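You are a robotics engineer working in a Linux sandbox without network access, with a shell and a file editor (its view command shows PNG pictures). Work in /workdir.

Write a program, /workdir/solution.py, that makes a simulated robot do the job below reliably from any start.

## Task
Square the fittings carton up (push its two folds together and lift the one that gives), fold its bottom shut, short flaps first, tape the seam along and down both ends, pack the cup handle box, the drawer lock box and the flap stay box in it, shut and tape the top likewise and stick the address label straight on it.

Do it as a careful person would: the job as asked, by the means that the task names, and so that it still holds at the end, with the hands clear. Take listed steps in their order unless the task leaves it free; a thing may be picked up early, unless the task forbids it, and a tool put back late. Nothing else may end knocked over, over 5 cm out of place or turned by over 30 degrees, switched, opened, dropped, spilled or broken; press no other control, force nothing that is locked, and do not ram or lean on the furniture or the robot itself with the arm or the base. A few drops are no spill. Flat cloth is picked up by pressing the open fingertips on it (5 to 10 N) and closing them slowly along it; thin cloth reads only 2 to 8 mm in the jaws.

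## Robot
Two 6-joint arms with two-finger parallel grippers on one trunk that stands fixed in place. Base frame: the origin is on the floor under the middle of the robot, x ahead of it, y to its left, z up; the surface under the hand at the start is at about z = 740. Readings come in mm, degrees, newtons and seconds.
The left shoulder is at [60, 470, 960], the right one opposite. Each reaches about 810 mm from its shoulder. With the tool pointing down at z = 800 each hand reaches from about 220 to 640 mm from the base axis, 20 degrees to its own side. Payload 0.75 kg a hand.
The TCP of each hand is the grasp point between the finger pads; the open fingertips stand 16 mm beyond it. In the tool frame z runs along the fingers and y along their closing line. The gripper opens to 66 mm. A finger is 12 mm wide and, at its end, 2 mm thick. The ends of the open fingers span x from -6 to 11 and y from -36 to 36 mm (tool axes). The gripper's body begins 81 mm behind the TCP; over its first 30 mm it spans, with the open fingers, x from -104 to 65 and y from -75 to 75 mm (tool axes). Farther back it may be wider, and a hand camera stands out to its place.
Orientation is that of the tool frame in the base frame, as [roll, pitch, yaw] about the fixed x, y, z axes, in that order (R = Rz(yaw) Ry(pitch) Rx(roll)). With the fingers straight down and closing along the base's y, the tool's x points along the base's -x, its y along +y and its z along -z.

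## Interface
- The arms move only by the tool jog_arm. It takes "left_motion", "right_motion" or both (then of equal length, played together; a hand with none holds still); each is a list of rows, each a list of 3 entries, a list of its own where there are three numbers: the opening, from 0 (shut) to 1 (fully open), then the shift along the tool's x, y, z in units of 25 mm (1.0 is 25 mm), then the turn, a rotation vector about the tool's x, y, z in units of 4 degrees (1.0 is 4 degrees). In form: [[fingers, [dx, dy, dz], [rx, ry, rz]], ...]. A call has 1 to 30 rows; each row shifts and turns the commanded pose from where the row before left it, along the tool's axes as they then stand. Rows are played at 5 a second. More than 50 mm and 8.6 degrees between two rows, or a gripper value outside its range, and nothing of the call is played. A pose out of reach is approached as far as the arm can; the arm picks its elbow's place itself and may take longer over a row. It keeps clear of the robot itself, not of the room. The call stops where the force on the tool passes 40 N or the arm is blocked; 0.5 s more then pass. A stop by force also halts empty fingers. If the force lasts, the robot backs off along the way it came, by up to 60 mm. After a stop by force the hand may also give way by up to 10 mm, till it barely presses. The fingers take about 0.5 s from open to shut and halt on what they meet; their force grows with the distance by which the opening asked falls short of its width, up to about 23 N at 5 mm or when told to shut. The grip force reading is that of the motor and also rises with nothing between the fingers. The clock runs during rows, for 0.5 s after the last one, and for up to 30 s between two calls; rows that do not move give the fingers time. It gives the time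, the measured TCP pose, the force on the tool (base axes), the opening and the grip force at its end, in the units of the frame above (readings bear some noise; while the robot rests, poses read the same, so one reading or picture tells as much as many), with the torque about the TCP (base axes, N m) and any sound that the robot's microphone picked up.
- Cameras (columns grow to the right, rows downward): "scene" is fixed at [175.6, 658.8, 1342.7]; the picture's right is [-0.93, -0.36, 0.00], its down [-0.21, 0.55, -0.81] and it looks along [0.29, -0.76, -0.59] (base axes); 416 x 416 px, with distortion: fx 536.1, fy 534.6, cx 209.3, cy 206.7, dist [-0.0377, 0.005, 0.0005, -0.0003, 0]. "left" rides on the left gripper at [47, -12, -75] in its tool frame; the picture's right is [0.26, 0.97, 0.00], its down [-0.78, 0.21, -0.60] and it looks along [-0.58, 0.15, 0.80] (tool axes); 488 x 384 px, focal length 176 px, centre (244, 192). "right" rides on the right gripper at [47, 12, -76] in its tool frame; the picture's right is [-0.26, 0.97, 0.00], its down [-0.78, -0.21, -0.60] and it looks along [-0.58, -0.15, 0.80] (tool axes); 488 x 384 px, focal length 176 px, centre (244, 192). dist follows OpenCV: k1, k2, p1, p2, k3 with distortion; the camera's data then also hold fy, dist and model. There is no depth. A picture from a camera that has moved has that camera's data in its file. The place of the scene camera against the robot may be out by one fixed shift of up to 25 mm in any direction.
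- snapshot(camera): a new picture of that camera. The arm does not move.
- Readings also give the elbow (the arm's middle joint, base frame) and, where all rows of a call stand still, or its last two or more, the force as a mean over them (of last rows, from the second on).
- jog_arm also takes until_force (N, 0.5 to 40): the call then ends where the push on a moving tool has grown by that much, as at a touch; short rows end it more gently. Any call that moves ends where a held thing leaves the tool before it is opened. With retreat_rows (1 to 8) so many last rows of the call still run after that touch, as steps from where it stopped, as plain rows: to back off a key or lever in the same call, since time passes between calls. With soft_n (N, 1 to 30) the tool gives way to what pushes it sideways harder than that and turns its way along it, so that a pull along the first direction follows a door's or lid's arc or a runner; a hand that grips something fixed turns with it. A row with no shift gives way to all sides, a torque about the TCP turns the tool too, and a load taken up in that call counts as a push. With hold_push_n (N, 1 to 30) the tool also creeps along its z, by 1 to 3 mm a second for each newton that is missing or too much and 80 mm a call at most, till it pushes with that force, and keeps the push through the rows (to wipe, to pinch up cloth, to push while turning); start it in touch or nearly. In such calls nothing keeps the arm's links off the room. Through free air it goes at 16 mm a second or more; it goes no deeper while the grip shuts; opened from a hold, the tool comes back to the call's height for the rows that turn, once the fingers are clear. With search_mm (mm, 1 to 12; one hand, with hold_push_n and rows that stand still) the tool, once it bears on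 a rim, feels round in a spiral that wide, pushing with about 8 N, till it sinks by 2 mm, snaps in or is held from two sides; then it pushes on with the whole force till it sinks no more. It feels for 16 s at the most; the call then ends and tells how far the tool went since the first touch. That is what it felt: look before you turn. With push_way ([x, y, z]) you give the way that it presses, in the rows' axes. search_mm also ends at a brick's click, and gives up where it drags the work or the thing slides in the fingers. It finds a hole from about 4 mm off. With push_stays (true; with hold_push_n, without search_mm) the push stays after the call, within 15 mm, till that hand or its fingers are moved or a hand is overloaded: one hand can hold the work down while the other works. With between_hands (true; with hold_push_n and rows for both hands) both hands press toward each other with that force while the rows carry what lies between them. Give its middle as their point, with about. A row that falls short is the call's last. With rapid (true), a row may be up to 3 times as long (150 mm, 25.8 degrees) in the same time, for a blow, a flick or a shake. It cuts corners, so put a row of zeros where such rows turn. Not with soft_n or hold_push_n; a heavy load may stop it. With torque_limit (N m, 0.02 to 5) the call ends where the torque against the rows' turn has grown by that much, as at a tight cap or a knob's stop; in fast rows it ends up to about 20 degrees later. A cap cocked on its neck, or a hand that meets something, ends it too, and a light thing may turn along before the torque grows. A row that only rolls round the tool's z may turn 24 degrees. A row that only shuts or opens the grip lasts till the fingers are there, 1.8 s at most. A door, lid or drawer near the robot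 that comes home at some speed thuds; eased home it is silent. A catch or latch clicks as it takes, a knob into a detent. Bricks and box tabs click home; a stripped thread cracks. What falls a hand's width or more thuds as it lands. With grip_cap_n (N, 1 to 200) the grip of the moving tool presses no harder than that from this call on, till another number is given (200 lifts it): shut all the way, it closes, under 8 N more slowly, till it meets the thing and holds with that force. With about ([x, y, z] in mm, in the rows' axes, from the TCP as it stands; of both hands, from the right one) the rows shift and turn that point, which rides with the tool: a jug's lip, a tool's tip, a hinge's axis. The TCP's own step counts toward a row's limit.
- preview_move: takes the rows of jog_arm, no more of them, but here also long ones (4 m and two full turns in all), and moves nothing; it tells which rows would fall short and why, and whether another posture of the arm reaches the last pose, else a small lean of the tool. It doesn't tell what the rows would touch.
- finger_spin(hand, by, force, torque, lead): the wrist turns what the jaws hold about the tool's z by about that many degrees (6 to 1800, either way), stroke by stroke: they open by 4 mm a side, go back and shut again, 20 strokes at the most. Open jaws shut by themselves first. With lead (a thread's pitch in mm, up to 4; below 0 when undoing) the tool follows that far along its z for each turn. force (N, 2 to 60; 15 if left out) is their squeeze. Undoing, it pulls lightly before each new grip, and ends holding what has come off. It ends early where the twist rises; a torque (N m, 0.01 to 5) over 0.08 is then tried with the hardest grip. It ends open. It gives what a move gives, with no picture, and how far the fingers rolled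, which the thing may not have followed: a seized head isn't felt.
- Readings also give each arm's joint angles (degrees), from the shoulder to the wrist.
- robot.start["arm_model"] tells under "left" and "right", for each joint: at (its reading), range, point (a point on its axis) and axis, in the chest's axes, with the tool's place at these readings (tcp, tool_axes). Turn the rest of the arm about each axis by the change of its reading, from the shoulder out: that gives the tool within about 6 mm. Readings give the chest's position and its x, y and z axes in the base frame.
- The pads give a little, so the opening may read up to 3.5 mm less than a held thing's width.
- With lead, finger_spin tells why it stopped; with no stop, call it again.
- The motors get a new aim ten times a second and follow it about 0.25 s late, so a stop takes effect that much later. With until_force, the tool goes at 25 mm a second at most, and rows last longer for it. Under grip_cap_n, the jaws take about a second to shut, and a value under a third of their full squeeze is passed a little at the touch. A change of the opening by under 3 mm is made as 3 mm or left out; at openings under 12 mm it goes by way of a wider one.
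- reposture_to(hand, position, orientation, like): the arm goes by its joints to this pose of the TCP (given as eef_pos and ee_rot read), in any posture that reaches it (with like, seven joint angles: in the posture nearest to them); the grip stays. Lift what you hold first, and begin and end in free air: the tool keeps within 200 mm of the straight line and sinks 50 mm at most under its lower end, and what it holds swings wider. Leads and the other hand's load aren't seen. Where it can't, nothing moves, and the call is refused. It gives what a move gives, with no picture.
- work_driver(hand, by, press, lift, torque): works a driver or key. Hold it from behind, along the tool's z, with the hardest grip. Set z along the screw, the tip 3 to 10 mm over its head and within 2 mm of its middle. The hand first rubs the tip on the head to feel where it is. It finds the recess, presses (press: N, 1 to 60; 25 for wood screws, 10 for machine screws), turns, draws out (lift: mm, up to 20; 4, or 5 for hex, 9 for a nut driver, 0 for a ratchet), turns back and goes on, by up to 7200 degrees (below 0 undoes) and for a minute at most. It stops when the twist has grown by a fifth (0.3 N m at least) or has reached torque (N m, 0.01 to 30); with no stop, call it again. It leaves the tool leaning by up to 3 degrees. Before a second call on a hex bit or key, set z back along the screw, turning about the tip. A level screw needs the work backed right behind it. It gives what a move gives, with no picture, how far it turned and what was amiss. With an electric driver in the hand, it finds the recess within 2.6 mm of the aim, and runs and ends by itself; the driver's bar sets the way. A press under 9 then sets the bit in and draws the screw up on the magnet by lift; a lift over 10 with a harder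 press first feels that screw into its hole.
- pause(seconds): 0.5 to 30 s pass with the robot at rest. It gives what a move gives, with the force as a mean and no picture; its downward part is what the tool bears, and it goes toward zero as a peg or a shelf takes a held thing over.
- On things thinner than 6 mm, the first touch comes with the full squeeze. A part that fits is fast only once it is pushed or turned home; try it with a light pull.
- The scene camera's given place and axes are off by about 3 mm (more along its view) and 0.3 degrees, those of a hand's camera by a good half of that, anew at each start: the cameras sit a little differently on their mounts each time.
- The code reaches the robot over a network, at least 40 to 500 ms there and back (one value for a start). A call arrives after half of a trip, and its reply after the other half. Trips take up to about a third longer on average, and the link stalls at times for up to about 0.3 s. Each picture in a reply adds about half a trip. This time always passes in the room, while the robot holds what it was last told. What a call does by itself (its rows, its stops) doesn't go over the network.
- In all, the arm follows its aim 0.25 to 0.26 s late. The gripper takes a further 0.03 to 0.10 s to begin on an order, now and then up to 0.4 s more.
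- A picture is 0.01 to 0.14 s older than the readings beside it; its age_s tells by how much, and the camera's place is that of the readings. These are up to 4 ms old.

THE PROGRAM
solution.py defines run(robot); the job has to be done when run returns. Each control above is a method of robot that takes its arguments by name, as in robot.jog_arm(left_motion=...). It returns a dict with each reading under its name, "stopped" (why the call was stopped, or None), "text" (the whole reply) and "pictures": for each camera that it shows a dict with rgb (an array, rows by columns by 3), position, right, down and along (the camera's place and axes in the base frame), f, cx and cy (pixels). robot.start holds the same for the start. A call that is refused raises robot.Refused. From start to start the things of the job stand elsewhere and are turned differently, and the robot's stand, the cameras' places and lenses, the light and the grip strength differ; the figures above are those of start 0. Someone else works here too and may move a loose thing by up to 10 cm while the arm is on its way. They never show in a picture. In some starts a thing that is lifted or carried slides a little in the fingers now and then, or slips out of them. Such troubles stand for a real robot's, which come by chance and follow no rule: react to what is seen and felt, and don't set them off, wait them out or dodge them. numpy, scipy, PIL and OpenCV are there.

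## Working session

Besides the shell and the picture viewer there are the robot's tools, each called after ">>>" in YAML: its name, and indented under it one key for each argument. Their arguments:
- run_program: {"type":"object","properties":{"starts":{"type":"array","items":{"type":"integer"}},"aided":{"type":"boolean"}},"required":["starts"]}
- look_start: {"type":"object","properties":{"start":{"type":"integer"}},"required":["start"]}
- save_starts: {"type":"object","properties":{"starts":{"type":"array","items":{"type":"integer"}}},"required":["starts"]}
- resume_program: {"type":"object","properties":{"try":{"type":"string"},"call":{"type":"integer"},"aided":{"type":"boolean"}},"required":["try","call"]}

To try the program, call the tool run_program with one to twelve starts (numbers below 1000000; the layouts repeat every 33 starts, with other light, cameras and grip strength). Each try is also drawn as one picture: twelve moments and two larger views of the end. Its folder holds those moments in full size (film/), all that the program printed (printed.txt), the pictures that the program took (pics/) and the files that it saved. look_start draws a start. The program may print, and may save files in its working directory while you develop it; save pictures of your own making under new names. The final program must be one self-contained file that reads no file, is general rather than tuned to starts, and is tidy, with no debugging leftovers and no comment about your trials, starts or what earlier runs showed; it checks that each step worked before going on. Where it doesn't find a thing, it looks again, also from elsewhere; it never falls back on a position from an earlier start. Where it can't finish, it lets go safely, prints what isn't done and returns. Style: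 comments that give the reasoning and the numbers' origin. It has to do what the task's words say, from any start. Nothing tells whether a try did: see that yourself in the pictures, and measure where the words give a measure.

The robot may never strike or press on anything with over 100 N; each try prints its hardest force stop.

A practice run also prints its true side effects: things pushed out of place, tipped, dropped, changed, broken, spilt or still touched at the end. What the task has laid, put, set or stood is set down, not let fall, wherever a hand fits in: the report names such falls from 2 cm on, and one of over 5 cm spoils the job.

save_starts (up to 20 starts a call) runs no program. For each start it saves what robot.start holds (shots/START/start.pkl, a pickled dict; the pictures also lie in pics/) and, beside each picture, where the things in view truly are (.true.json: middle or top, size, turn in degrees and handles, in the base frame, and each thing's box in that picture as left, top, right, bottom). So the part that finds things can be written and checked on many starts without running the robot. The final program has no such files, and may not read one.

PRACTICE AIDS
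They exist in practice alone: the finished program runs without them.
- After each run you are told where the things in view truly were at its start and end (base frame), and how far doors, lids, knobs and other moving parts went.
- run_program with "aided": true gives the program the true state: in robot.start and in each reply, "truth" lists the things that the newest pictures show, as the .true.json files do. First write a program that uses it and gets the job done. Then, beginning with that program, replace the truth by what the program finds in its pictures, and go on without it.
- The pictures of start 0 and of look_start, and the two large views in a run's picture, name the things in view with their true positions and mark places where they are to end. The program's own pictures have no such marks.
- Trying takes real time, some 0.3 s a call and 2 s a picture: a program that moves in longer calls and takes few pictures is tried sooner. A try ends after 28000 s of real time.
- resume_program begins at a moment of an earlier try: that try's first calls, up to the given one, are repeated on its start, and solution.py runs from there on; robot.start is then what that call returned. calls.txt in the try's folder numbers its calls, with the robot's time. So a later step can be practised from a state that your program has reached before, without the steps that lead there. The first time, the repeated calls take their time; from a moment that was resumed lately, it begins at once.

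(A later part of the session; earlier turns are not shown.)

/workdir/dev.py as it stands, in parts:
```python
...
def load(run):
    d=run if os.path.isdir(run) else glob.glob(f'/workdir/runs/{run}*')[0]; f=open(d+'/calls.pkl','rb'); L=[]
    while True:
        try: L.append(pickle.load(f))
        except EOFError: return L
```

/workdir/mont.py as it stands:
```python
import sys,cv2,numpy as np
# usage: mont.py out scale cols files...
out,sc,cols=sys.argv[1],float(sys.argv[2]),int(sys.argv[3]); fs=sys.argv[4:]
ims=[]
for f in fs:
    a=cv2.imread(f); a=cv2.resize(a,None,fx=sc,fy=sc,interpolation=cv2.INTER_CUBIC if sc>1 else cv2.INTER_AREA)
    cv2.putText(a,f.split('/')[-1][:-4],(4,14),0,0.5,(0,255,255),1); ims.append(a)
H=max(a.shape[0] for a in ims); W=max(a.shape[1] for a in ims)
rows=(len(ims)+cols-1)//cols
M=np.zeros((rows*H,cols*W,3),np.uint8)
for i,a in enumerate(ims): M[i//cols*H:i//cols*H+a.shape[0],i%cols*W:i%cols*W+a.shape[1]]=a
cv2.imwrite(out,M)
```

>>> run_program:
  starts: [27,30,5,15]
  aided: true

```text
start 27: the program ran to its end; ended at 15 s after 18 calls; force stops 0; side effects: none; picture: runs/058_start27/film.png
truly, at the start (base frame, mm): fittings carton middle [380.0, -155.0, 742.0], turned -90.0 degrees; cup handle box middle [277.0, 168.0, 761.0], turned 119.0 degrees; fittings carton inside top [335.0, -155.0, 818.0], turned -90.0 degrees; drawer lock box middle [398.0, 225.0, 760.0], turned -78.0 degrees; flap stay box middle [404.0, 70.0, 757.0], turned -167.0 degrees; address label middle [505.0, 140.0, 815.0], turned -90.0 degrees; fittings carton back wall middle [380.0, -305.0, 751.0], turned to 178.0 degrees (shut 90.0, open 0.0); fittings carton back bottom flap middle [291.0, -305.0, 751.0], turned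 to 0.0 degrees (shut 90.0, open 0.0); fittings carton left wall middle [380.0, -120.0, 748.0], turned to 2.0 degrees (shut 90.0, open 0.0); fittings carton front bottom flap middle [291.0, -155.0, 742.0], turned to 0.0 degrees (shut 90.0, open 0.0); fittings carton left bottom flap middle [295.0, -120.0, 748.0], turned to 0.0 degrees (shut 90.0, open 0.0); fittings carton back top flap middle [469.0, -305.0, 751.0], turned to 0.0 degrees (shut 90.0, open 0.0); fittings carton front top flap middle [469.0, -155.0, 742.0], turned to 0.0 degrees (shut 90.0, open 0.0); fittings carton left top flap middle [465.0, -120.0, 748.0], turned to 0.0 degrees (shut 90.0, open 0.0); label feeder middle [531.0, 140.0, 777.0], turned -90.0 degrees; leaflet middle [739.0, -230.0, 873.0], turned -90.0 degrees
truly, at the end (base frame, mm): fittings carton middle [380.0, -155.0, 742.0], turned -90.0 degrees; cup handle box middle [277.0, 168.0, 761.0], turned 119.0 degrees; fittings carton inside top [335.0, -155.0, 818.0], turned -90.0 degrees; drawer lock box middle [398.0, 225.0, 760.0], turned -78.0 degrees; flap stay box middle [404.0, 70.0, 757.0], turned -167.0 degrees; address label middle [505.0, 140.0, 815.0], turned -90.0 degrees; red tape gun middle [404.0, -566.0, 769.0], turned 10.0 degrees; label feeder middle [531.0, 140.0, 777.0], turned -90.0 degrees; fittings carton back wall middle [380.0, -305.0, 751.0], turned to 178.0 degrees (shut 90.0, open 0.0); fittings carton back top flap middle [469.0, -305.0, 751.0], turned to 0.0 degrees (shut 90.0, open 0.0); fittings carton back bottom flap middle [291.0, -305.0, 751.0], turned to 0.0 degrees (shut 90.0, open 0.0); fittings carton left top flap middle [465.0, -120.0, 748.0], turned to 0.0 degrees (shut 90.0, open 0.0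); fittings carton left wall middle [380.0, -120.0, 748.0], turned to 2.0 degrees (shut 90.0, open 0.0); fittings carton front top flap middle [469.0, -155.0, 742.0], turned to 0.0 degrees (shut 90.0, open 0.0); fittings carton front bottom flap middle [291.0, -155.0, 742.0], turned to 0.0 degrees (shut 90.0, open 0.0); fittings carton left bottom flap middle [295.0, -120.0, 748.0], turned to 0.0 degrees (shut 90.0, open 0.0)
truly, parts that move: fittings carton back wall turns from 90 (shut) to 0 (open) degrees: 178 at the start, 178 to 178 on the way, 178 at the end; fittings carton back bottom flap turns from 90 (shut) to 0 (open) degrees: 0 at the start, 0 to 0 on the way, 0 at the end; fittings carton left wall turns from 90 (shut) to 0 (open) degrees: 2 at the start, 2 to 2 on the way, 2 at the end; fittings carton front bottom flap turns from 90 (shut) to 0 (open) degrees: 0 at the start, 0 to 0 on the way, 0 at the end; fittings carton left bottom flap turns from 90 (shut) to 0 (open) degrees: 0 at the start, 0 to 0 on the way, 0 at the end; fittings carton back top flap turns from 90 (shut) to 0 (open) degrees: 0 at the start, 0 to 0 on the way, 0 at the end; fittings carton front top flap turns from 90 (shut) to 0 (open) degrees: 0 at the start, 0 to 0 on the way, 0 at the end; fittings carton left top flap turns from 90 (shut) to 0 (open) degrees: 0 at the start, 0 to 0 on the way, 0 at the end

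start 30: the program ran to its end; ended at 16 s after 18 calls; force stops 0; side effects: none; picture: runs/058_start30/film.png
truly, at the start (base frame, mm): fittings carton middle [380.0, -155.0, 742.0], turned -90.0 degrees; cup handle box middle [278.0, 141.0, 761.0], turned -115.0 degrees; fittings carton inside top [335.0, -155.0, 818.0], turned -90.0 degrees; drawer lock box middle [369.0, 248.0, 760.0], turned -100.0 degrees; flap stay box middle [473.0, 21.0, 757.0], turned 179.0 degrees; address label middle [505.0, 140.0, 815.0], turned -90.0 degrees; fittings carton left bottom flap middle [295.0, -120.0, 748.0], turned to 0.0 degrees (shut 90.0, open 0.0); fittings carton left wall middle [380.0, -120.0, 748.0], turned to 2.0 degrees (shut 90.0, open 0.0); fittings carton front bottom flap middle [291.0, -155.0, 742.0], turned to 0.0 degrees (shut 90.0, open 0.0); fittings carton left top flap middle [465.0, -120.0, 748.0], turned to 0.0 degrees (shut 90.0, open 0.0); fittings carton front top flap middle [469.0, -155.0, 742.0], turned to 0.0 degrees (shut 90.0, open 0.0); fittings carton back bottom flap middle [291.0, -305.0, 751.0], turned to 0.0 degrees (shut 90.0, open 0.0); fittings carton back wall middle [380.0, -305.0, 751.0], turned to 178.0 degrees (shut 90.0, open 0.0); label feeder middle [531.0, 140.0, 777.0], turned -90.0 degrees; fittings carton right bottom flap middle [295.0, -340.0, 744.0], turned to -0.0 degrees (shut 90.0, open 0.0); fittings carton right wall middle [380.0, -340.0, 744.0], turned to 2.0 degrees (shut 90.0, open 0.0)
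truly, at the end (base frame, mm): fittings carton middle [380.0, -155.0, 742.0], turned -90.0 degrees; cup handle box middle [278.0, 141.0, 761.0], turned -115.0 degrees; fittings carton inside top [335.0, -155.0, 818.0], turned -90.0 degrees; drawer lock box middle [369.0, 248.0, 760.0], turned -100.0 degrees; flap stay box middle [473.0, 21.0, 757.0], turned 179.0 degrees; address label middle [505.0, 140.0, 815.0], turned -90.0 degrees; red tape gun middle [404.0, -566.0, 769.0], turned 10.0 degrees; label feeder middle [531.0, 140.0, 777.0], turned -90.0 degrees; fittings carton right wall middle [380.0, -340.0, 744.0], turned to 2.0 degrees (shut 90.0, open 0.0); fittings carton right top flap middle [465.0, -340.0, 744.0], turned to -0.0 degrees (shut 90.0, open 0.0); fittings carton back wall middle [380.0, -305.0, 751.0], turned to 178.0 degrees (shut 90.0, open 0.0); fittings carton right bottom flap middle [295.0, -340.0, 744.0], turned to -0.0 degrees (shut 90.0, open 0.0); fittings carton back top flap middle [469.0, -305.0, 751.0], turned to 0.0 degrees (shut 90.0, open 0.0); fittings carton back bottom flap middle [291.0, -305.0, 751.0], turned to 0.0 degrees (shut 90.0, open 0.0); fittings carton left wall middle [380.0, -120.0, 748.0], turned to 2.0 degrees (shut 90.0, open 0.0); fittings carton left top flap middle [465.0, -120.0, 748.0], turned to 0.0 degrees (shut 90.0, open 0.0)
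truly, parts that move: fittings carton left bottom flap turns from 90 (shut) to 0 (open) degrees: 0 at the start, 0 to 0 on the way, 0 at the end; fittings carton left wall turns from 90 (shut) to 0 (open) degrees: 2 at the start, 2 to 2 on the way, 2 at the end; fittings carton front bottom flap turns from 90 (shut) to 0 (open) degrees: 0 at the start, 0 to 0 on the way, 0 at the end; fittings carton left top flap turns from 90 (shut) to 0 (open) degrees: 0 at the start, 0 to 0 on the way, 0 at the end; fittings carton front top flap turns from 90 (shut) to 0 (open) degrees: 0 at the start, 0 to 0 on the way, 0 at the end; fittings carton back bottom flap turns from 90 (shut) to 0 (open) degrees: 0 at the start, 0 to 0 on the way, 0 at the end; fittings carton back wall turns from 90 (shut) to 0 (open) degrees: 178 at the start, 178 to 178 on the way, 178 at the end; fittings carton right bottom flap turns from 90 (shut) to 0 (open) degrees: -0 at the start, -0 to -0 on the way, -0 at the end

start 5: the program ran to its end; ended at 19 s after 18 calls; force stops 0; side effects: none; picture: runs/058_start5/film.png
truly, at the start (base frame, mm): fittings carton middle [405.0, -193.0, 742.0], turned -90.0 degrees; cup handle box middle [393.0, 197.0, 761.0], turned 21.0 degrees; fittings carton inside top [360.0, -193.0, 818.0], turned -90.0 degrees; drawer lock box middle [341.0, -8.0, 760.0], turned 105.0 degrees; flap stay box middle [228.0, 40.0, 757.0], turned -82.0 degrees; address label middle [450.0, 22.0, 815.0], turned -95.0 degrees; fittings carton back wall middle [404.0, -343.0, 751.0], turned to 178.0 degrees (shut 90.0, open 0.0); fittings carton back top flap middle [493.0, -343.0, 751.0], turned to 0.0 degrees (shut 90.0, open 0.0); fittings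 carton front top flap middle [494.0, -193.0, 742.0], turned to 0.0 degrees (shut 90.0, open 0.0); fittings carton left wall middle [405.0, -158.0, 748.0], turned to 2.0 degrees (shut 90.0, open 0.0); fittings carton left top flap middle [490.0, -158.0, 748.0], turned to 0.0 degrees (shut 90.0, open 0.0); fittings carton back bottom flap middle [315.0, -342.0, 751.0], turned to 0.0 degrees (shut 90.0, open 0.0); label feeder middle [476.0, 20.0, 777.0], turned -95.0 degrees; fittings carton front bottom flap middle [316.0, -192.0, 742.0], turned to 0.0 degrees (shut 90.0, open 0.0); fittings carton left bottom flap middle [320.0, -157.0, 748.0], turned to 0.0 degrees (shut 90.0, open 0.0); leaflet middle [689.0, -204.0, 873.0], turned -91.0 degrees
truly, at the end (base frame, mm): cup handle box middle [393.0, 197.0, 761.0], turned 21.0 degrees; fittings carton inside top [360.0, -193.0, 818.0], turned -90.0 degrees; drawer lock box middle [341.0, -8.0, 760.0], turned 105.0 degrees; flap stay box middle [228.0, 40.0, 757.0], turned -82.0 degrees; address label middle [450.0, 22.0, 815.0], turned -95.0 degrees; red tape gun middle [407.0, -557.0, 769.0], turned 11.0 degrees; fittings carton back wall middle [404.0, -343.0, 751.0], turned to 178.0 degrees (shut 90.0, open 0.0); label feeder middle [476.0, 20.0, 777.0], turned -95.0 degrees; fittings carton back bottom flap middle [315.0, -342.0, 751.0], turned to 0.0 degrees (shut 90.0, open 0.0); fittings carton back top flap middle [493.0, -343.0, 751.0], turned to 0.0 degrees (shut 90.0, open 0.0); fittings carton front bottom flap middle [316.0, -192.0, 742.0], turned to 0.0 degrees (shut 90.0, open 0.0); fittings carton left wall middle [405.0, -158.0, 748.0], turned to 2.0 degrees (shut 90.0, open 0.0); fittings carton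 left bottom flap middle [320.0, -157.0, 748.0], turned to 0.0 degrees (shut 90.0, open 0.0); fittings carton left top flap middle [490.0, -158.0, 748.0], turned to 0.0 degrees (shut 90.0, open 0.0); leaflet middle [689.0, -204.0, 873.0], turned -91.0 degrees
truly, parts that move: fittings carton back wall turns from 90 (shut) to 0 (open) degrees: 178 at the start, 178 to 178 on the way, 178 at the end; fittings carton back top flap turns from 90 (shut) to 0 (open) degrees: 0 at the start, 0 to 0 on the way, 0 at the end; fittings carton front top flap turns from 90 (shut) to 0 (open) degrees: 0 at the start, 0 to 0 on the way, 0 at the end; fittings carton left wall turns from 90 (shut) to 0 (open) degrees: 2 at the start, 2 to 2 on the way, 2 at the end; fittings carton left top flap turns from 90 (shut) to 0 (open) degrees: 0 at the start, 0 to 0 on the way, 0 at the end; fittings carton back bottom flap turns from 90 (shut) to 0 (open) degrees: 0 at the start, 0 to 0 on the way, 0 at the end; fittings carton front bottom flap turns from 90 (shut) to 0 (open) degrees: 0 at the start, 0 to 0 on the way, 0 at the end; fittings carton left bottom flap turns from 90 (shut) to 0 (open) degrees: 0 at the start, 0 to 0 on the way, 0 at the end

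start 15: the program ran to its end; ended at 17 s after 18 calls; force stops 0; side effects: none; picture: runs/058_start15/film.png
truly, at the start (base frame, mm): fittings carton middle [568.0, -291.0, 742.0], turned -86.0 degrees; cup handle box middle [284.0, 47.0, 761.0], turned -84.0 degrees; fittings carton inside top [524.0, -294.0, 818.0], turned -86.0 degrees; drawer lock box middle [524.0, -33.0, 760.0], turned -27.0 degrees; flap stay box middle [406.0, -111.0, 757.0], turned -167.0 degrees; address label middle [447.0, 97.0, 815.0], turned -98.0 degrees; label feeder middle [473.0, 94.0, 777.0], turned -98.0 degrees; fittings carton left bottom flap middle [481.0, -261.0, 748.0], turned to 0.0 degrees (shut 90.0, open 0.0); fittings carton front bottom flap middle [480.0, -296.0, 742.0], turned to 0.0 degrees (shut 90.0, open 0.0); fittings carton back bottom flap middle [489.0, -446.0, 751.0], turned to 0.0 degrees (shut 90.0, open 0.0); fittings carton left wall middle [566.0, -256.0, 748.0], turned to 2.0 degrees (shut 90.0, open 0.0); fittings carton back wall middle [578.0, -441.0, 751.0], turned to 178.0 degrees (shut 90.0, open 0.0); fittings carton left top flap middle [651.0, -251.0, 748.0], turned to 0.0 degrees (shut 90.0, open 0.0); fittings carton front top flap middle [657.0, -285.0, 742.0], turned to 0.0 degrees (shut 90.0, open 0.0); red tape gun middle [416.0, -633.0, 769.0], turned 21.0 degrees; fittings carton back top flap middle [666.0, -435.0, 751.0], turned to 0.0 degrees (shut 90.0, open 0.0)
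truly, at the end (base frame, mm): fittings carton middle [568.0, -291.0, 742.0], turned -86.0 degrees; cup handle box middle [284.0, 47.0, 761.0], turned -84.0 degrees; fittings carton inside top [524.0, -294.0, 818.0], turned -86.0 degrees; drawer lock box middle [524.0, -33.0, 760.0], turned -27.0 degrees; flap stay box middle [406.0, -111.0, 757.0], turned -167.0 degrees; address label middle [447.0, 97.0, 815.0], turned -98.0 degrees; label feeder middle [473.0, 94.0, 777.0], turned -98.0 degrees; fittings carton back bottom flap middle [489.0, -446.0, 751.0], turned to 0.0 degrees (shut 90.0, open 0.0); red tape gun middle [416.0, -633.0, 769.0], turned 21.0 degrees; fittings carton back wall middle [578.0, -441.0, 751.0], turned to 178.0 degrees (shut 90.0, open 0.0); fittings carton front bottom flap middle [480.0, -296.0, 742.0], turned to 0.0 degrees (shut 90.0, open 0.0); fittings carton left bottom flap middle [481.0, -261.0, 748.0], turned to 0.0 degrees (shut 90.0, open 0.0); fittings carton back top flap middle [666.0, -435.0, 751.0], turned to 0.0 degrees (shut 90.0, open 0.0); fittings carton left wall middle [566.0, -256.0, 748.0], turned to 2.0 degrees (shut 90.0, open 0.0); fittings carton front top flap middle [657.0, -285.0, 742.0], turned to 0.0 degrees (shut 90.0, open 0.0); fittings carton left top flap middle [651.0, -251.0, 748.0], turned to 0.0 degrees (shut 90.0, open 0.0)
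truly, parts that move: fittings carton left bottom flap turns from 90 (shut) to 0 (open) degrees: 0 at the start, 0 to 0 on the way, 0 at the end; fittings carton front bottom flap turns from 90 (shut) to 0 (open) degrees: 0 at the start, 0 to 0 on the way, 0 at the end; fittings carton back bottom flap turns from 90 (shut) to 0 (open) degrees: 0 at the start, 0 to 0 on the way, 0 at the end; fittings carton left wall turns from 90 (shut) to 0 (open) degrees: 2 at the start, 2 to 2 on the way, 2 at the end; fittings carton back wall turns from 90 (shut) to 0 (open) degrees: 178 at the start, 178 to 178 on the way, 178 at the end; fittings carton left top flap turns from 90 (shut) to 0 (open) degrees: 0 at the start, 0 to 0 on the way, 0 at the end; fittings carton front top flap turns from 90 (shut) to 0 (open) degrees: 0 at the start, 0 to 0 on the way, 0 at the end; fittings carton back top flap turns from 90 (shut) to 0 (open) degrees: 0 at the start, 0 to 0 on the way, 0 at the end
```

```bash
cd /workdir; python3 mont.py tmp/m.png 0.5 6 runs/058_start5/my/*left.png runs/058_start5/my/*right.png; python3 - <<'E'
import pickle,numpy as np
np.set_printoptions(precision=2,suppress=True,linewidth=150)
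for s in (27,30,5,15):
    E=pickle.load(open(f'runs/058_start{s}/errs.pkl','rb'))
    for i in (0,1):
        d=np.array([e[i][1] for e in E]); r=np.array([e[i][2] for e in E])
        print(s,i,'mean',r.mean(0),'along',(r*d).mean(0),'rms',np.sqrt((r**2).mean(0)))
E
```

```text
27 0 mean [-0.02  0.05  0.05  0.3   0.07 -0.12] along [0.12 0.12 0.04 0.19 0.11 0.07] rms [0.13 0.15 0.24 0.39 0.26 0.22]
27 1 mean [-0.04 -0.    0.16  0.34 -0.08 -0.12] along [ 0.04  0.15 -0.17  0.11 -0.04  0.1 ] rms [0.08 0.2  0.23 0.49 0.26 0.35]
30 0 mean [ 0.03  0.07 -0.07  0.15  0.05  0.03] along [0.1  0.07 0.03 0.3  0.06 0.12] rms [0.15 0.16 0.28 0.47 0.17 0.28]
30 1 mean [-0.27 -0.    0.28  0.63 -0.15 -0.5 ] along [ 0.04  0.02 -0.25  0.02 -0.07  0.08] rms [0.31 0.21 0.35 0.7  0.27 0.58]
5 0 mean [-0.08 -0.38  0.25  0.2  -0.07 -0.14] along [ 0.09 -0.18 -0.32  0.23 -0.16  0.19] rms [0.18 0.42 0.42 0.44 0.3  0.34]
5 1 mean [-0.06 -0.2   0.21  0.18 -0.07 -0.22] along [ 0.02  0.06 -0.15  0.21 -0.06  0.11] rms [0.26 0.28 0.24 0.49 0.12 0.49]
15 0 mean [-0.18 -0.18  0.3   0.41 -0.07 -0.45] along [ 0.15  0.02 -0.37  0.31 -0.09  0.07] rms [0.24 0.28 0.41 0.58 0.19 0.63]
15 1 mean [ 0.19  0.03 -0.02  0.29  0.17 -0.09] along [-0.1   0.13 -0.09  0.03  0.08 -0.  ] rms [0.23 0.22 0.14 0.36 0.3  0.21]
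```

View /workdir/tmp/m.png

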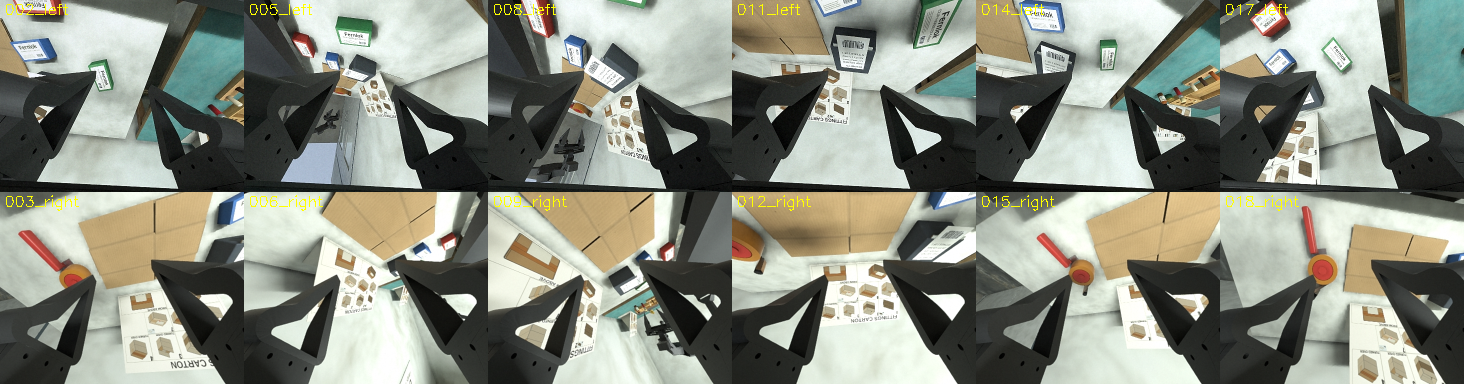

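```bash
cd /workdir; ls; cat build.sh; cat src/1_motion.py
```

```text
__pycache__
build.sh
core.py
dev.py
dry.py
exp.py
last.sh
lg.sh
lib.py
mont.py
pics
runs
shots
solution.py
src
start0
tmp
vis.py
#!/bin/bash
cd /workdir; cat src/[0-9]_*.py > core.py; python3 -m py_compile core.py
from typing import NamedTuple

import cv2
import numpy as np
from scipy.optimize import least_squares, minimize
from scipy.spatial.transform import Rotation

X, Y, Z = np.eye(3)
TABLE = 740.0


class Hitch(Exception):
    """A step did not go as planned. The caller backs off, looks again and retries."""


# ---------------------------------------------------------------- geometry

def sin(degrees):
    return np.sin(np.radians(degrees))


def cos(degrees):
    return np.cos(np.radians(degrees))


def wrap(degrees, period=360.0):
    return (degrees + period / 2) % period - period / 2


def size(v):
    return float(np.linalg.norm(v))


def unit(v):
    return np.asarray(v, float) / size(v)


def point(xy, z):
    return np.array([xy[0], xy[1], z], float)


def heading(degrees):
    return np.array([cos(degrees), sin(degrees), 0.0])


def bearing(v):
    return float(np.degrees(np.arctan2(v[1], v[0])))


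def turn(axis, degrees):
    x, y, z = unit(axis)
    K = np.array([[0, -z, y], [z, 0, -x], [-y, x, 0]])
    return np.eye(3) + sin(degrees) * K + (1 - cos(degrees)) * K @ K


def rotation(vector):
    return Rotation.from_rotvec(vector, degrees=True).as_matrix()


def rotation_vector(R):
    return Rotation.from_matrix(R).as_rotvec(degrees=True)


def frame(z, x):
    z = unit(z)
    x = unit(x - z * (x @ z))
    return np.column_stack([x, np.cross(z, x), z])


def lean(way, degrees, camera_up=False):
    """Fingers down, tipped towards the level direction `way`, the jaws closing across it."""
    up = way * cos(degrees) + Z * sin(degrees)
    return frame(way * sin(degrees) - Z * cos(degrees), up if camera_up else -up)


def between(a, b, share):
    return a[0] + (b[0] - a[0]) * share, a[1] @ rotation(rotation_vector(a[1].T @ b[1]) * share)


def steps(a, b, mm, degrees):
    return int(np.ceil(max(size(b[0] - a[0]) / mm, size(rotation_vector(a[1].T @ b[1])) / degrees, 1)))


# ---------------------------------------------------------------- arms

TIPS = 16.0     # the fingertips stand this far beyond the TCP
JAWS = 66.0     # widest opening


class Aim(NamedTuple):
    """A waypoint: the place of the fingertips' middle, the tool's axes, the opening in mm
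    (None: as it is), a force to put on the work, and where it acts, measured from the tips."""
    p: np.ndarray
    R: np.ndarray
    gap: float = None
    push: np.ndarray = np.zeros(3)
    at: np.ndarray = np.zeros(3)

    def moved(self, by):
        return self._replace(p=self.p + by)

    def opened(self, gap):
        return self._replace(gap=gap)


class Arm:
    """One arm: its links and ranges (those of the robot's arm_model), and what it was last told."""
    LOW = np.array([-175.0, -104, 2, -175, -105, -175])
    HIGH = np.array([175.0, 70, 178, 175, 126, 175])
    UPPER, FORE, HAND = np.array([60.0, 0, 300]), 300.0, 199.7 + TIPS
    GIVE = np.array([0.6, 0.25, 0.27, 0.5, 0.4, 3.5])   # degrees per N m, measured by pressing

    def __init__(self, name):
        self.name = name
        self.side = 1 if name == "left" else -1
        self.shoulder = np.array([60.0, 470.0 * self.side, 960.0])
        self.offset = np.zeros(6)    # true joint angles less the readings
        self.mount = np.zeros(6)     # the camera's true seat against the given one: mm, degrees
        self.trim = np.zeros(6)      # the lag that the friction model leaves over
        self.drift = np.zeros(6)     # the way in which each joint last moved, -1 to 1
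        self.aim = self.q = self.command = None

    def chain(self, q):
        """The tips' pose, with a point on each joint's axis and that axis."""
        s = -self.side
        R1 = turn(Z, s * q[0])
        R2 = R1 @ turn(Y, q[1])
        R3 = R2 @ turn(Y, q[2])
        R4 = R3 @ turn(Z, s * q[3])
        R = R4 @ turn(Y, q[4]) @ turn(Z, s * q[5])
        elbow = self.shoulder + R2 @ self.UPPER
        wrist = elbow + R3[:, 2] * self.FORE
        points = np.array([self.shoulder, self.shoulder, elbow, elbow, wrist, wrist])
        axes = np.array([s * Z, R1[:, 1], R1[:, 1], s * R3[:, 2], R4[:, 1], s * R[:, 2]])
        return wrist + R[:, 2] * self.HAND, R, points, axes

    def solve(self, p, R):
        """The joint angles for a pose, with the wrist bent either way; none if out of reach."""
        s, w = -self.side, p - R[:, 2] * self.HAND - self.shoulder
        a, b, d = size(self.UPPER), self.FORE, size(w)
        if d > a + b - 3:
            return []
        kink = np.arctan2(self.UPPER[0], self.UPPER[2])
        q2 = np.arctan2(size(w[:2]), w[2]) - np.arccos((a * a + d * d - b * b) / (2 * a * d)) - kink
        q3 = np.pi - np.arccos((a * a + b * b - d * d) / (2 * a * b)) + kink
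        M = (turn(Z, bearing(w)) @ turn(Y, np.degrees(q2 + q3))).T @ R
        return [np.degrees([s * np.arctan2(w[1], w[0]), q2, q3, s * np.arctan2(k * M[1, 2], k * M[0, 2]),
                            k * np.arccos(np.clip(M[2, 2], -1, 1)), s * np.arctan2(k * M[2, 1], -k * M[2, 0])])
                for k in (1, -1)]

    def room(self, q):
        """Degrees to the nearest joint end, or to the straight wrist, where the arm can't follow."""
        return min((q - self.LOW).min(), (self.HIGH - q).min(), abs(q[4]) - 8)

    def follow(self, q, aims):
        """The least room on straight lines from the joint angles q through the aims."""
        least, last = self.room(q), self.chain(q)[:2]
        for aim in aims:
            n = steps(last, aim, 40, 8)
            for k in range(1, n + 1):
                options = self.solve(*between(last, aim, k / n))
                if not options or size(options[int(q[4] < 0)] - q) > 60:
                    return -np.inf
                q = options[int(q[4] < 0)]
                least = min(least, self.room(q))
            last = aim
        return least

    def told(self, q, aim):
        """The pose to ask for so that the soft joints end at q, pushing as the aim says."""
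        p, R, points, axes = self.chain(q)
        elbow, wrist = points[2], points[4]
        # Link masses in kg and the lags in degrees are fitted to readings of free moves:
        # each joint trails by its friction, the shoulder's growing with the weight that it bears.
        masses = ((0.8, 0.3 * self.shoulder + 0.7 * elbow), (0.75, (elbow + wrist) / 2), (1.05, wrist + R[:, 2] * 66))
        weight = 9.81e-3 * sum(m * (c - self.shoulder) @ np.cross(axes[1], Z) for m, c in masses)
        lag = -self.drift * np.array([0.08, 0.065 * weight + 0.22, 0.42, 0.2, 0.2, 0.1])
        lag[1] += 0.065 * weight - 0.1
        lag -= self.GIVE * np.sum(axes * np.cross((p + aim.at - points) / 1000, aim.push), axis=1)
        p, R = self.chain(q - self.offset - lag - self.trim)[:2]
        return p - R[:, 2] * TIPS, R


class Body:
    """Both arms, moved in the true base frame."""

    def __init__(self, robot):
        self.robot, self.reply, self.heard = robot, robot.start, ""
        self.left, self.right = self.arms = Arm("left"), Arm("right")
        self.take_stock()

    def joints(self, arm):
        return np.delete(self.reply[arm.name + "_joint angles"], 2)   # the third is a dummy

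    def read(self, arm):
        return (np.array(self.reply[arm.name + "_eef_pos"]),
                Rotation.from_euler("xyz", self.reply[arm.name + "_ee_rot"], degrees=True).as_matrix())

    def gap(self, arm):
        return self.reply[arm.name + "_opening"]

    def pose(self, arm):
        """Where the fingertips truly are."""
        p, R = self.read(arm)
        return corrected(arm, self.joints(arm), arm.offset, p + R[:, 2] * TIPS, R)

    def lag(self, arm):
        return self.pose(arm)[0] - arm.aim.p

    def take_stock(self, *arms):
        """At the start and after a stop the commanded pose is the measured one."""
        for arm in arms or self.arms:
            arm.command, arm.q = self.read(arm), self.joints(arm) + arm.offset
            arm.aim = Aim(*self.pose(arm), arm.aim.gap if arm.aim else JAWS)

    def trim(self, *arms):
        """In free air, what a hand falls short by is added to its later commands."""
        for arm in arms or self.arms:
            arm.trim = np.clip(arm.trim + self.joints(arm) + arm.offset - arm.q, -2.5, 2.5)

    def call(self, name, **arguments):
        try:
            self.reply = getattr(self.robot, name)(**arguments)
        except self.robot.Refused as refusal:
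            raise Hitch(f"{name} was refused: {refusal}") from None
        self.heard += self.reply.get("heard", "")

    def move(self, plan, mm=35, degrees=7, rest=1, holding=None, **options):
        """Takes each arm of the plan through its aims on straight lines, the arms in step, at so
        many mm and degrees a row. `holding` is the width of a thing that must stay in the jaws."""
        plan = {arm: [aims] if isinstance(aims, Aim) else list(aims) for arm, aims in plan.items()}
        count = max(map(len, plan.values()))
        plan = {arm: aims + aims[-1:] * (count - len(aims)) for arm, aims in plan.items()}
        for _ in range(4):
            rows = self.lay_out(plan, mm, degrees, rest)
            leg = self.play(rows, options)
            if holding and min(self.gap(arm) for arm in plan) < holding - 9:
                raise Hitch("the thing has left the fingers")
            if leg is None:
                return
            # Springy card or a box just let go counts as a held thing leaving: go on from there.
            plan = {arm: aims[leg:] for arm, aims in plan.items()}
        raise Hitch("the move keeps being stopped")

    def lay_out(self, plan, mm, degrees, rest):
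        """Rows of (number of the leg, {arm: (aim, joint angles)})."""
        rows, last = [], {arm: (arm.aim, arm.q) for arm in plan}
        for leg, ends in enumerate(zip(*plan.values())):
            begins = [last[arm][0] for arm in plan]
            n = max(steps(a, b, mm, degrees) for a, b in zip(begins, ends))
            for share in np.arange(1, n + 1) / n:
                for arm, a, b in zip(plan, begins, ends):
                    aim = Aim(*between(a, b, share), a.gap if b.gap is None else b.gap,
                              a.push + (b.push - a.push) * share, a.at + (b.at - a.at) * share)
                    options = arm.solve(aim.p, aim.R)
                    if not options:
                        raise Hitch(f"the {arm.name} hand can't reach {aim.p.round()}")
                    last[arm] = aim, min(options, key=lambda q: size(q - last[arm][1]))
                rows.append((leg, dict(last)))
        return rows + rows[-1:] * rest

    def play(self, rows, options):
        """Plays the rows; gives the leg at which a held thing left the tool, if one did."""
        while rows:
            arms, legs = list(rows[0][1]), []
            before = {arm: (arm.aim, arm.q, arm.command, arm.drift) for arm in arms}
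            motions = {arm.name + "_motion": [] for arm in arms}
            while rows and len(legs) <= 27:
                (leg, row), rows = rows[0], rows[1:]
                told = {}
                for arm, (aim, q) in row.items():
                    arm.drift = np.clip(arm.drift + (q - arm.q) / 0.4, -1, 1)
                    arm.aim, arm.q, told[arm] = aim, q, arm.told(q, aim)
                n = max(steps(arm.command, told[arm], 49, 8.4) for arm in arms)
                legs += [leg] * n
                for arm in arms:
                    for k in range(n, 0, -1):
                        (p0, R0), (p, R) = arm.command, between(arm.command, told[arm], 1 / k)
                        motions[arm.name + "_motion"].append([float(arm.aim.gap / JAWS), (R0.T @ (p - p0) / 25).tolist(),
                                                              (rotation_vector(R0.T @ R) / 4).tolist()])
                        arm.command = p, R
            try:
                self.call("jog_arm", **motions, **options)
            except Hitch:
                for arm, state in before.items():
                    arm.aim, arm.q, arm.command, arm.drift = state
                raise
            stopped = self.reply["stopped"]
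            short = [text for key, text in self.reply.items() if "out of reach" in key]
            if stopped:
                self.take_stock()
                if "held thing" not in stopped:
                    raise Hitch(stopped)
                return legs[int(stopped.split("row ")[1].split()[0].strip(":")) - 1]
            if short:
                self.take_stock(*arms)
                raise Hitch(short[0])
        return None

    def enter(self, plan, **options):
        """Brings each arm through free air to the first of its aims, with the wrist bent the way
        that leaves room for the others too. If no straight line leads there, it goes by its joints."""
        straight = {}
        for arm, aims in plan.items():
            aims = [aims] if isinstance(aims, Aim) else aims
            if arm.follow(arm.q, aims) > 6:
                straight[arm] = aims[0]
                continue
            postures = [(min(arm.follow(q, aims[1:]), 20) - size(q - arm.q) / 50, q) for q in arm.solve(*aims[0][:2])]
            room, q = max(postures, key=lambda posture: posture[0], default=(-np.inf, None))
            if room < -8:
                raise Hitch(f"the {arm.name} hand can't work at {aims[0].p.round()}")
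            arm.drift, arm.trim = np.clip((q - arm.q) / 0.4, -1, 1), np.zeros(6)
            aim = aims[0].opened(arm.aim.gap)
            p, R = arm.told(q, aim)
            self.call("reposture_to", hand=arm.name, position=p.tolist(), like=np.insert(q - arm.offset, 2, 0).tolist(),
                      orientation=Rotation.from_matrix(R).as_euler("xyz", degrees=True).tolist())
            if self.reply["stopped"]:
                self.take_stock()
                raise Hitch(self.reply["stopped"])
            arm.aim, arm.q, arm.command = aim, q, (p, R)
            if aims[0].gap not in (None, aim.gap):
                straight[arm] = aims[0]
        if straight:
            self.move(straight, **options)

    def picture(self, arm):
        return View(self.robot.snapshot(camera=arm.name)["pictures"][arm.name], arm, self.joints(arm))


def corrected(arm, readings, offset, p, R):
    """A pose that rides on the hand, moved from where the motors place it to where it is."""
    p0, R0 = arm.chain(readings)[:2]
    p1, R1 = arm.chain(readings + offset)[:2]
    return p1 + R1 @ R0.T @ (p - p0), R1 @ R0.T @ R
```

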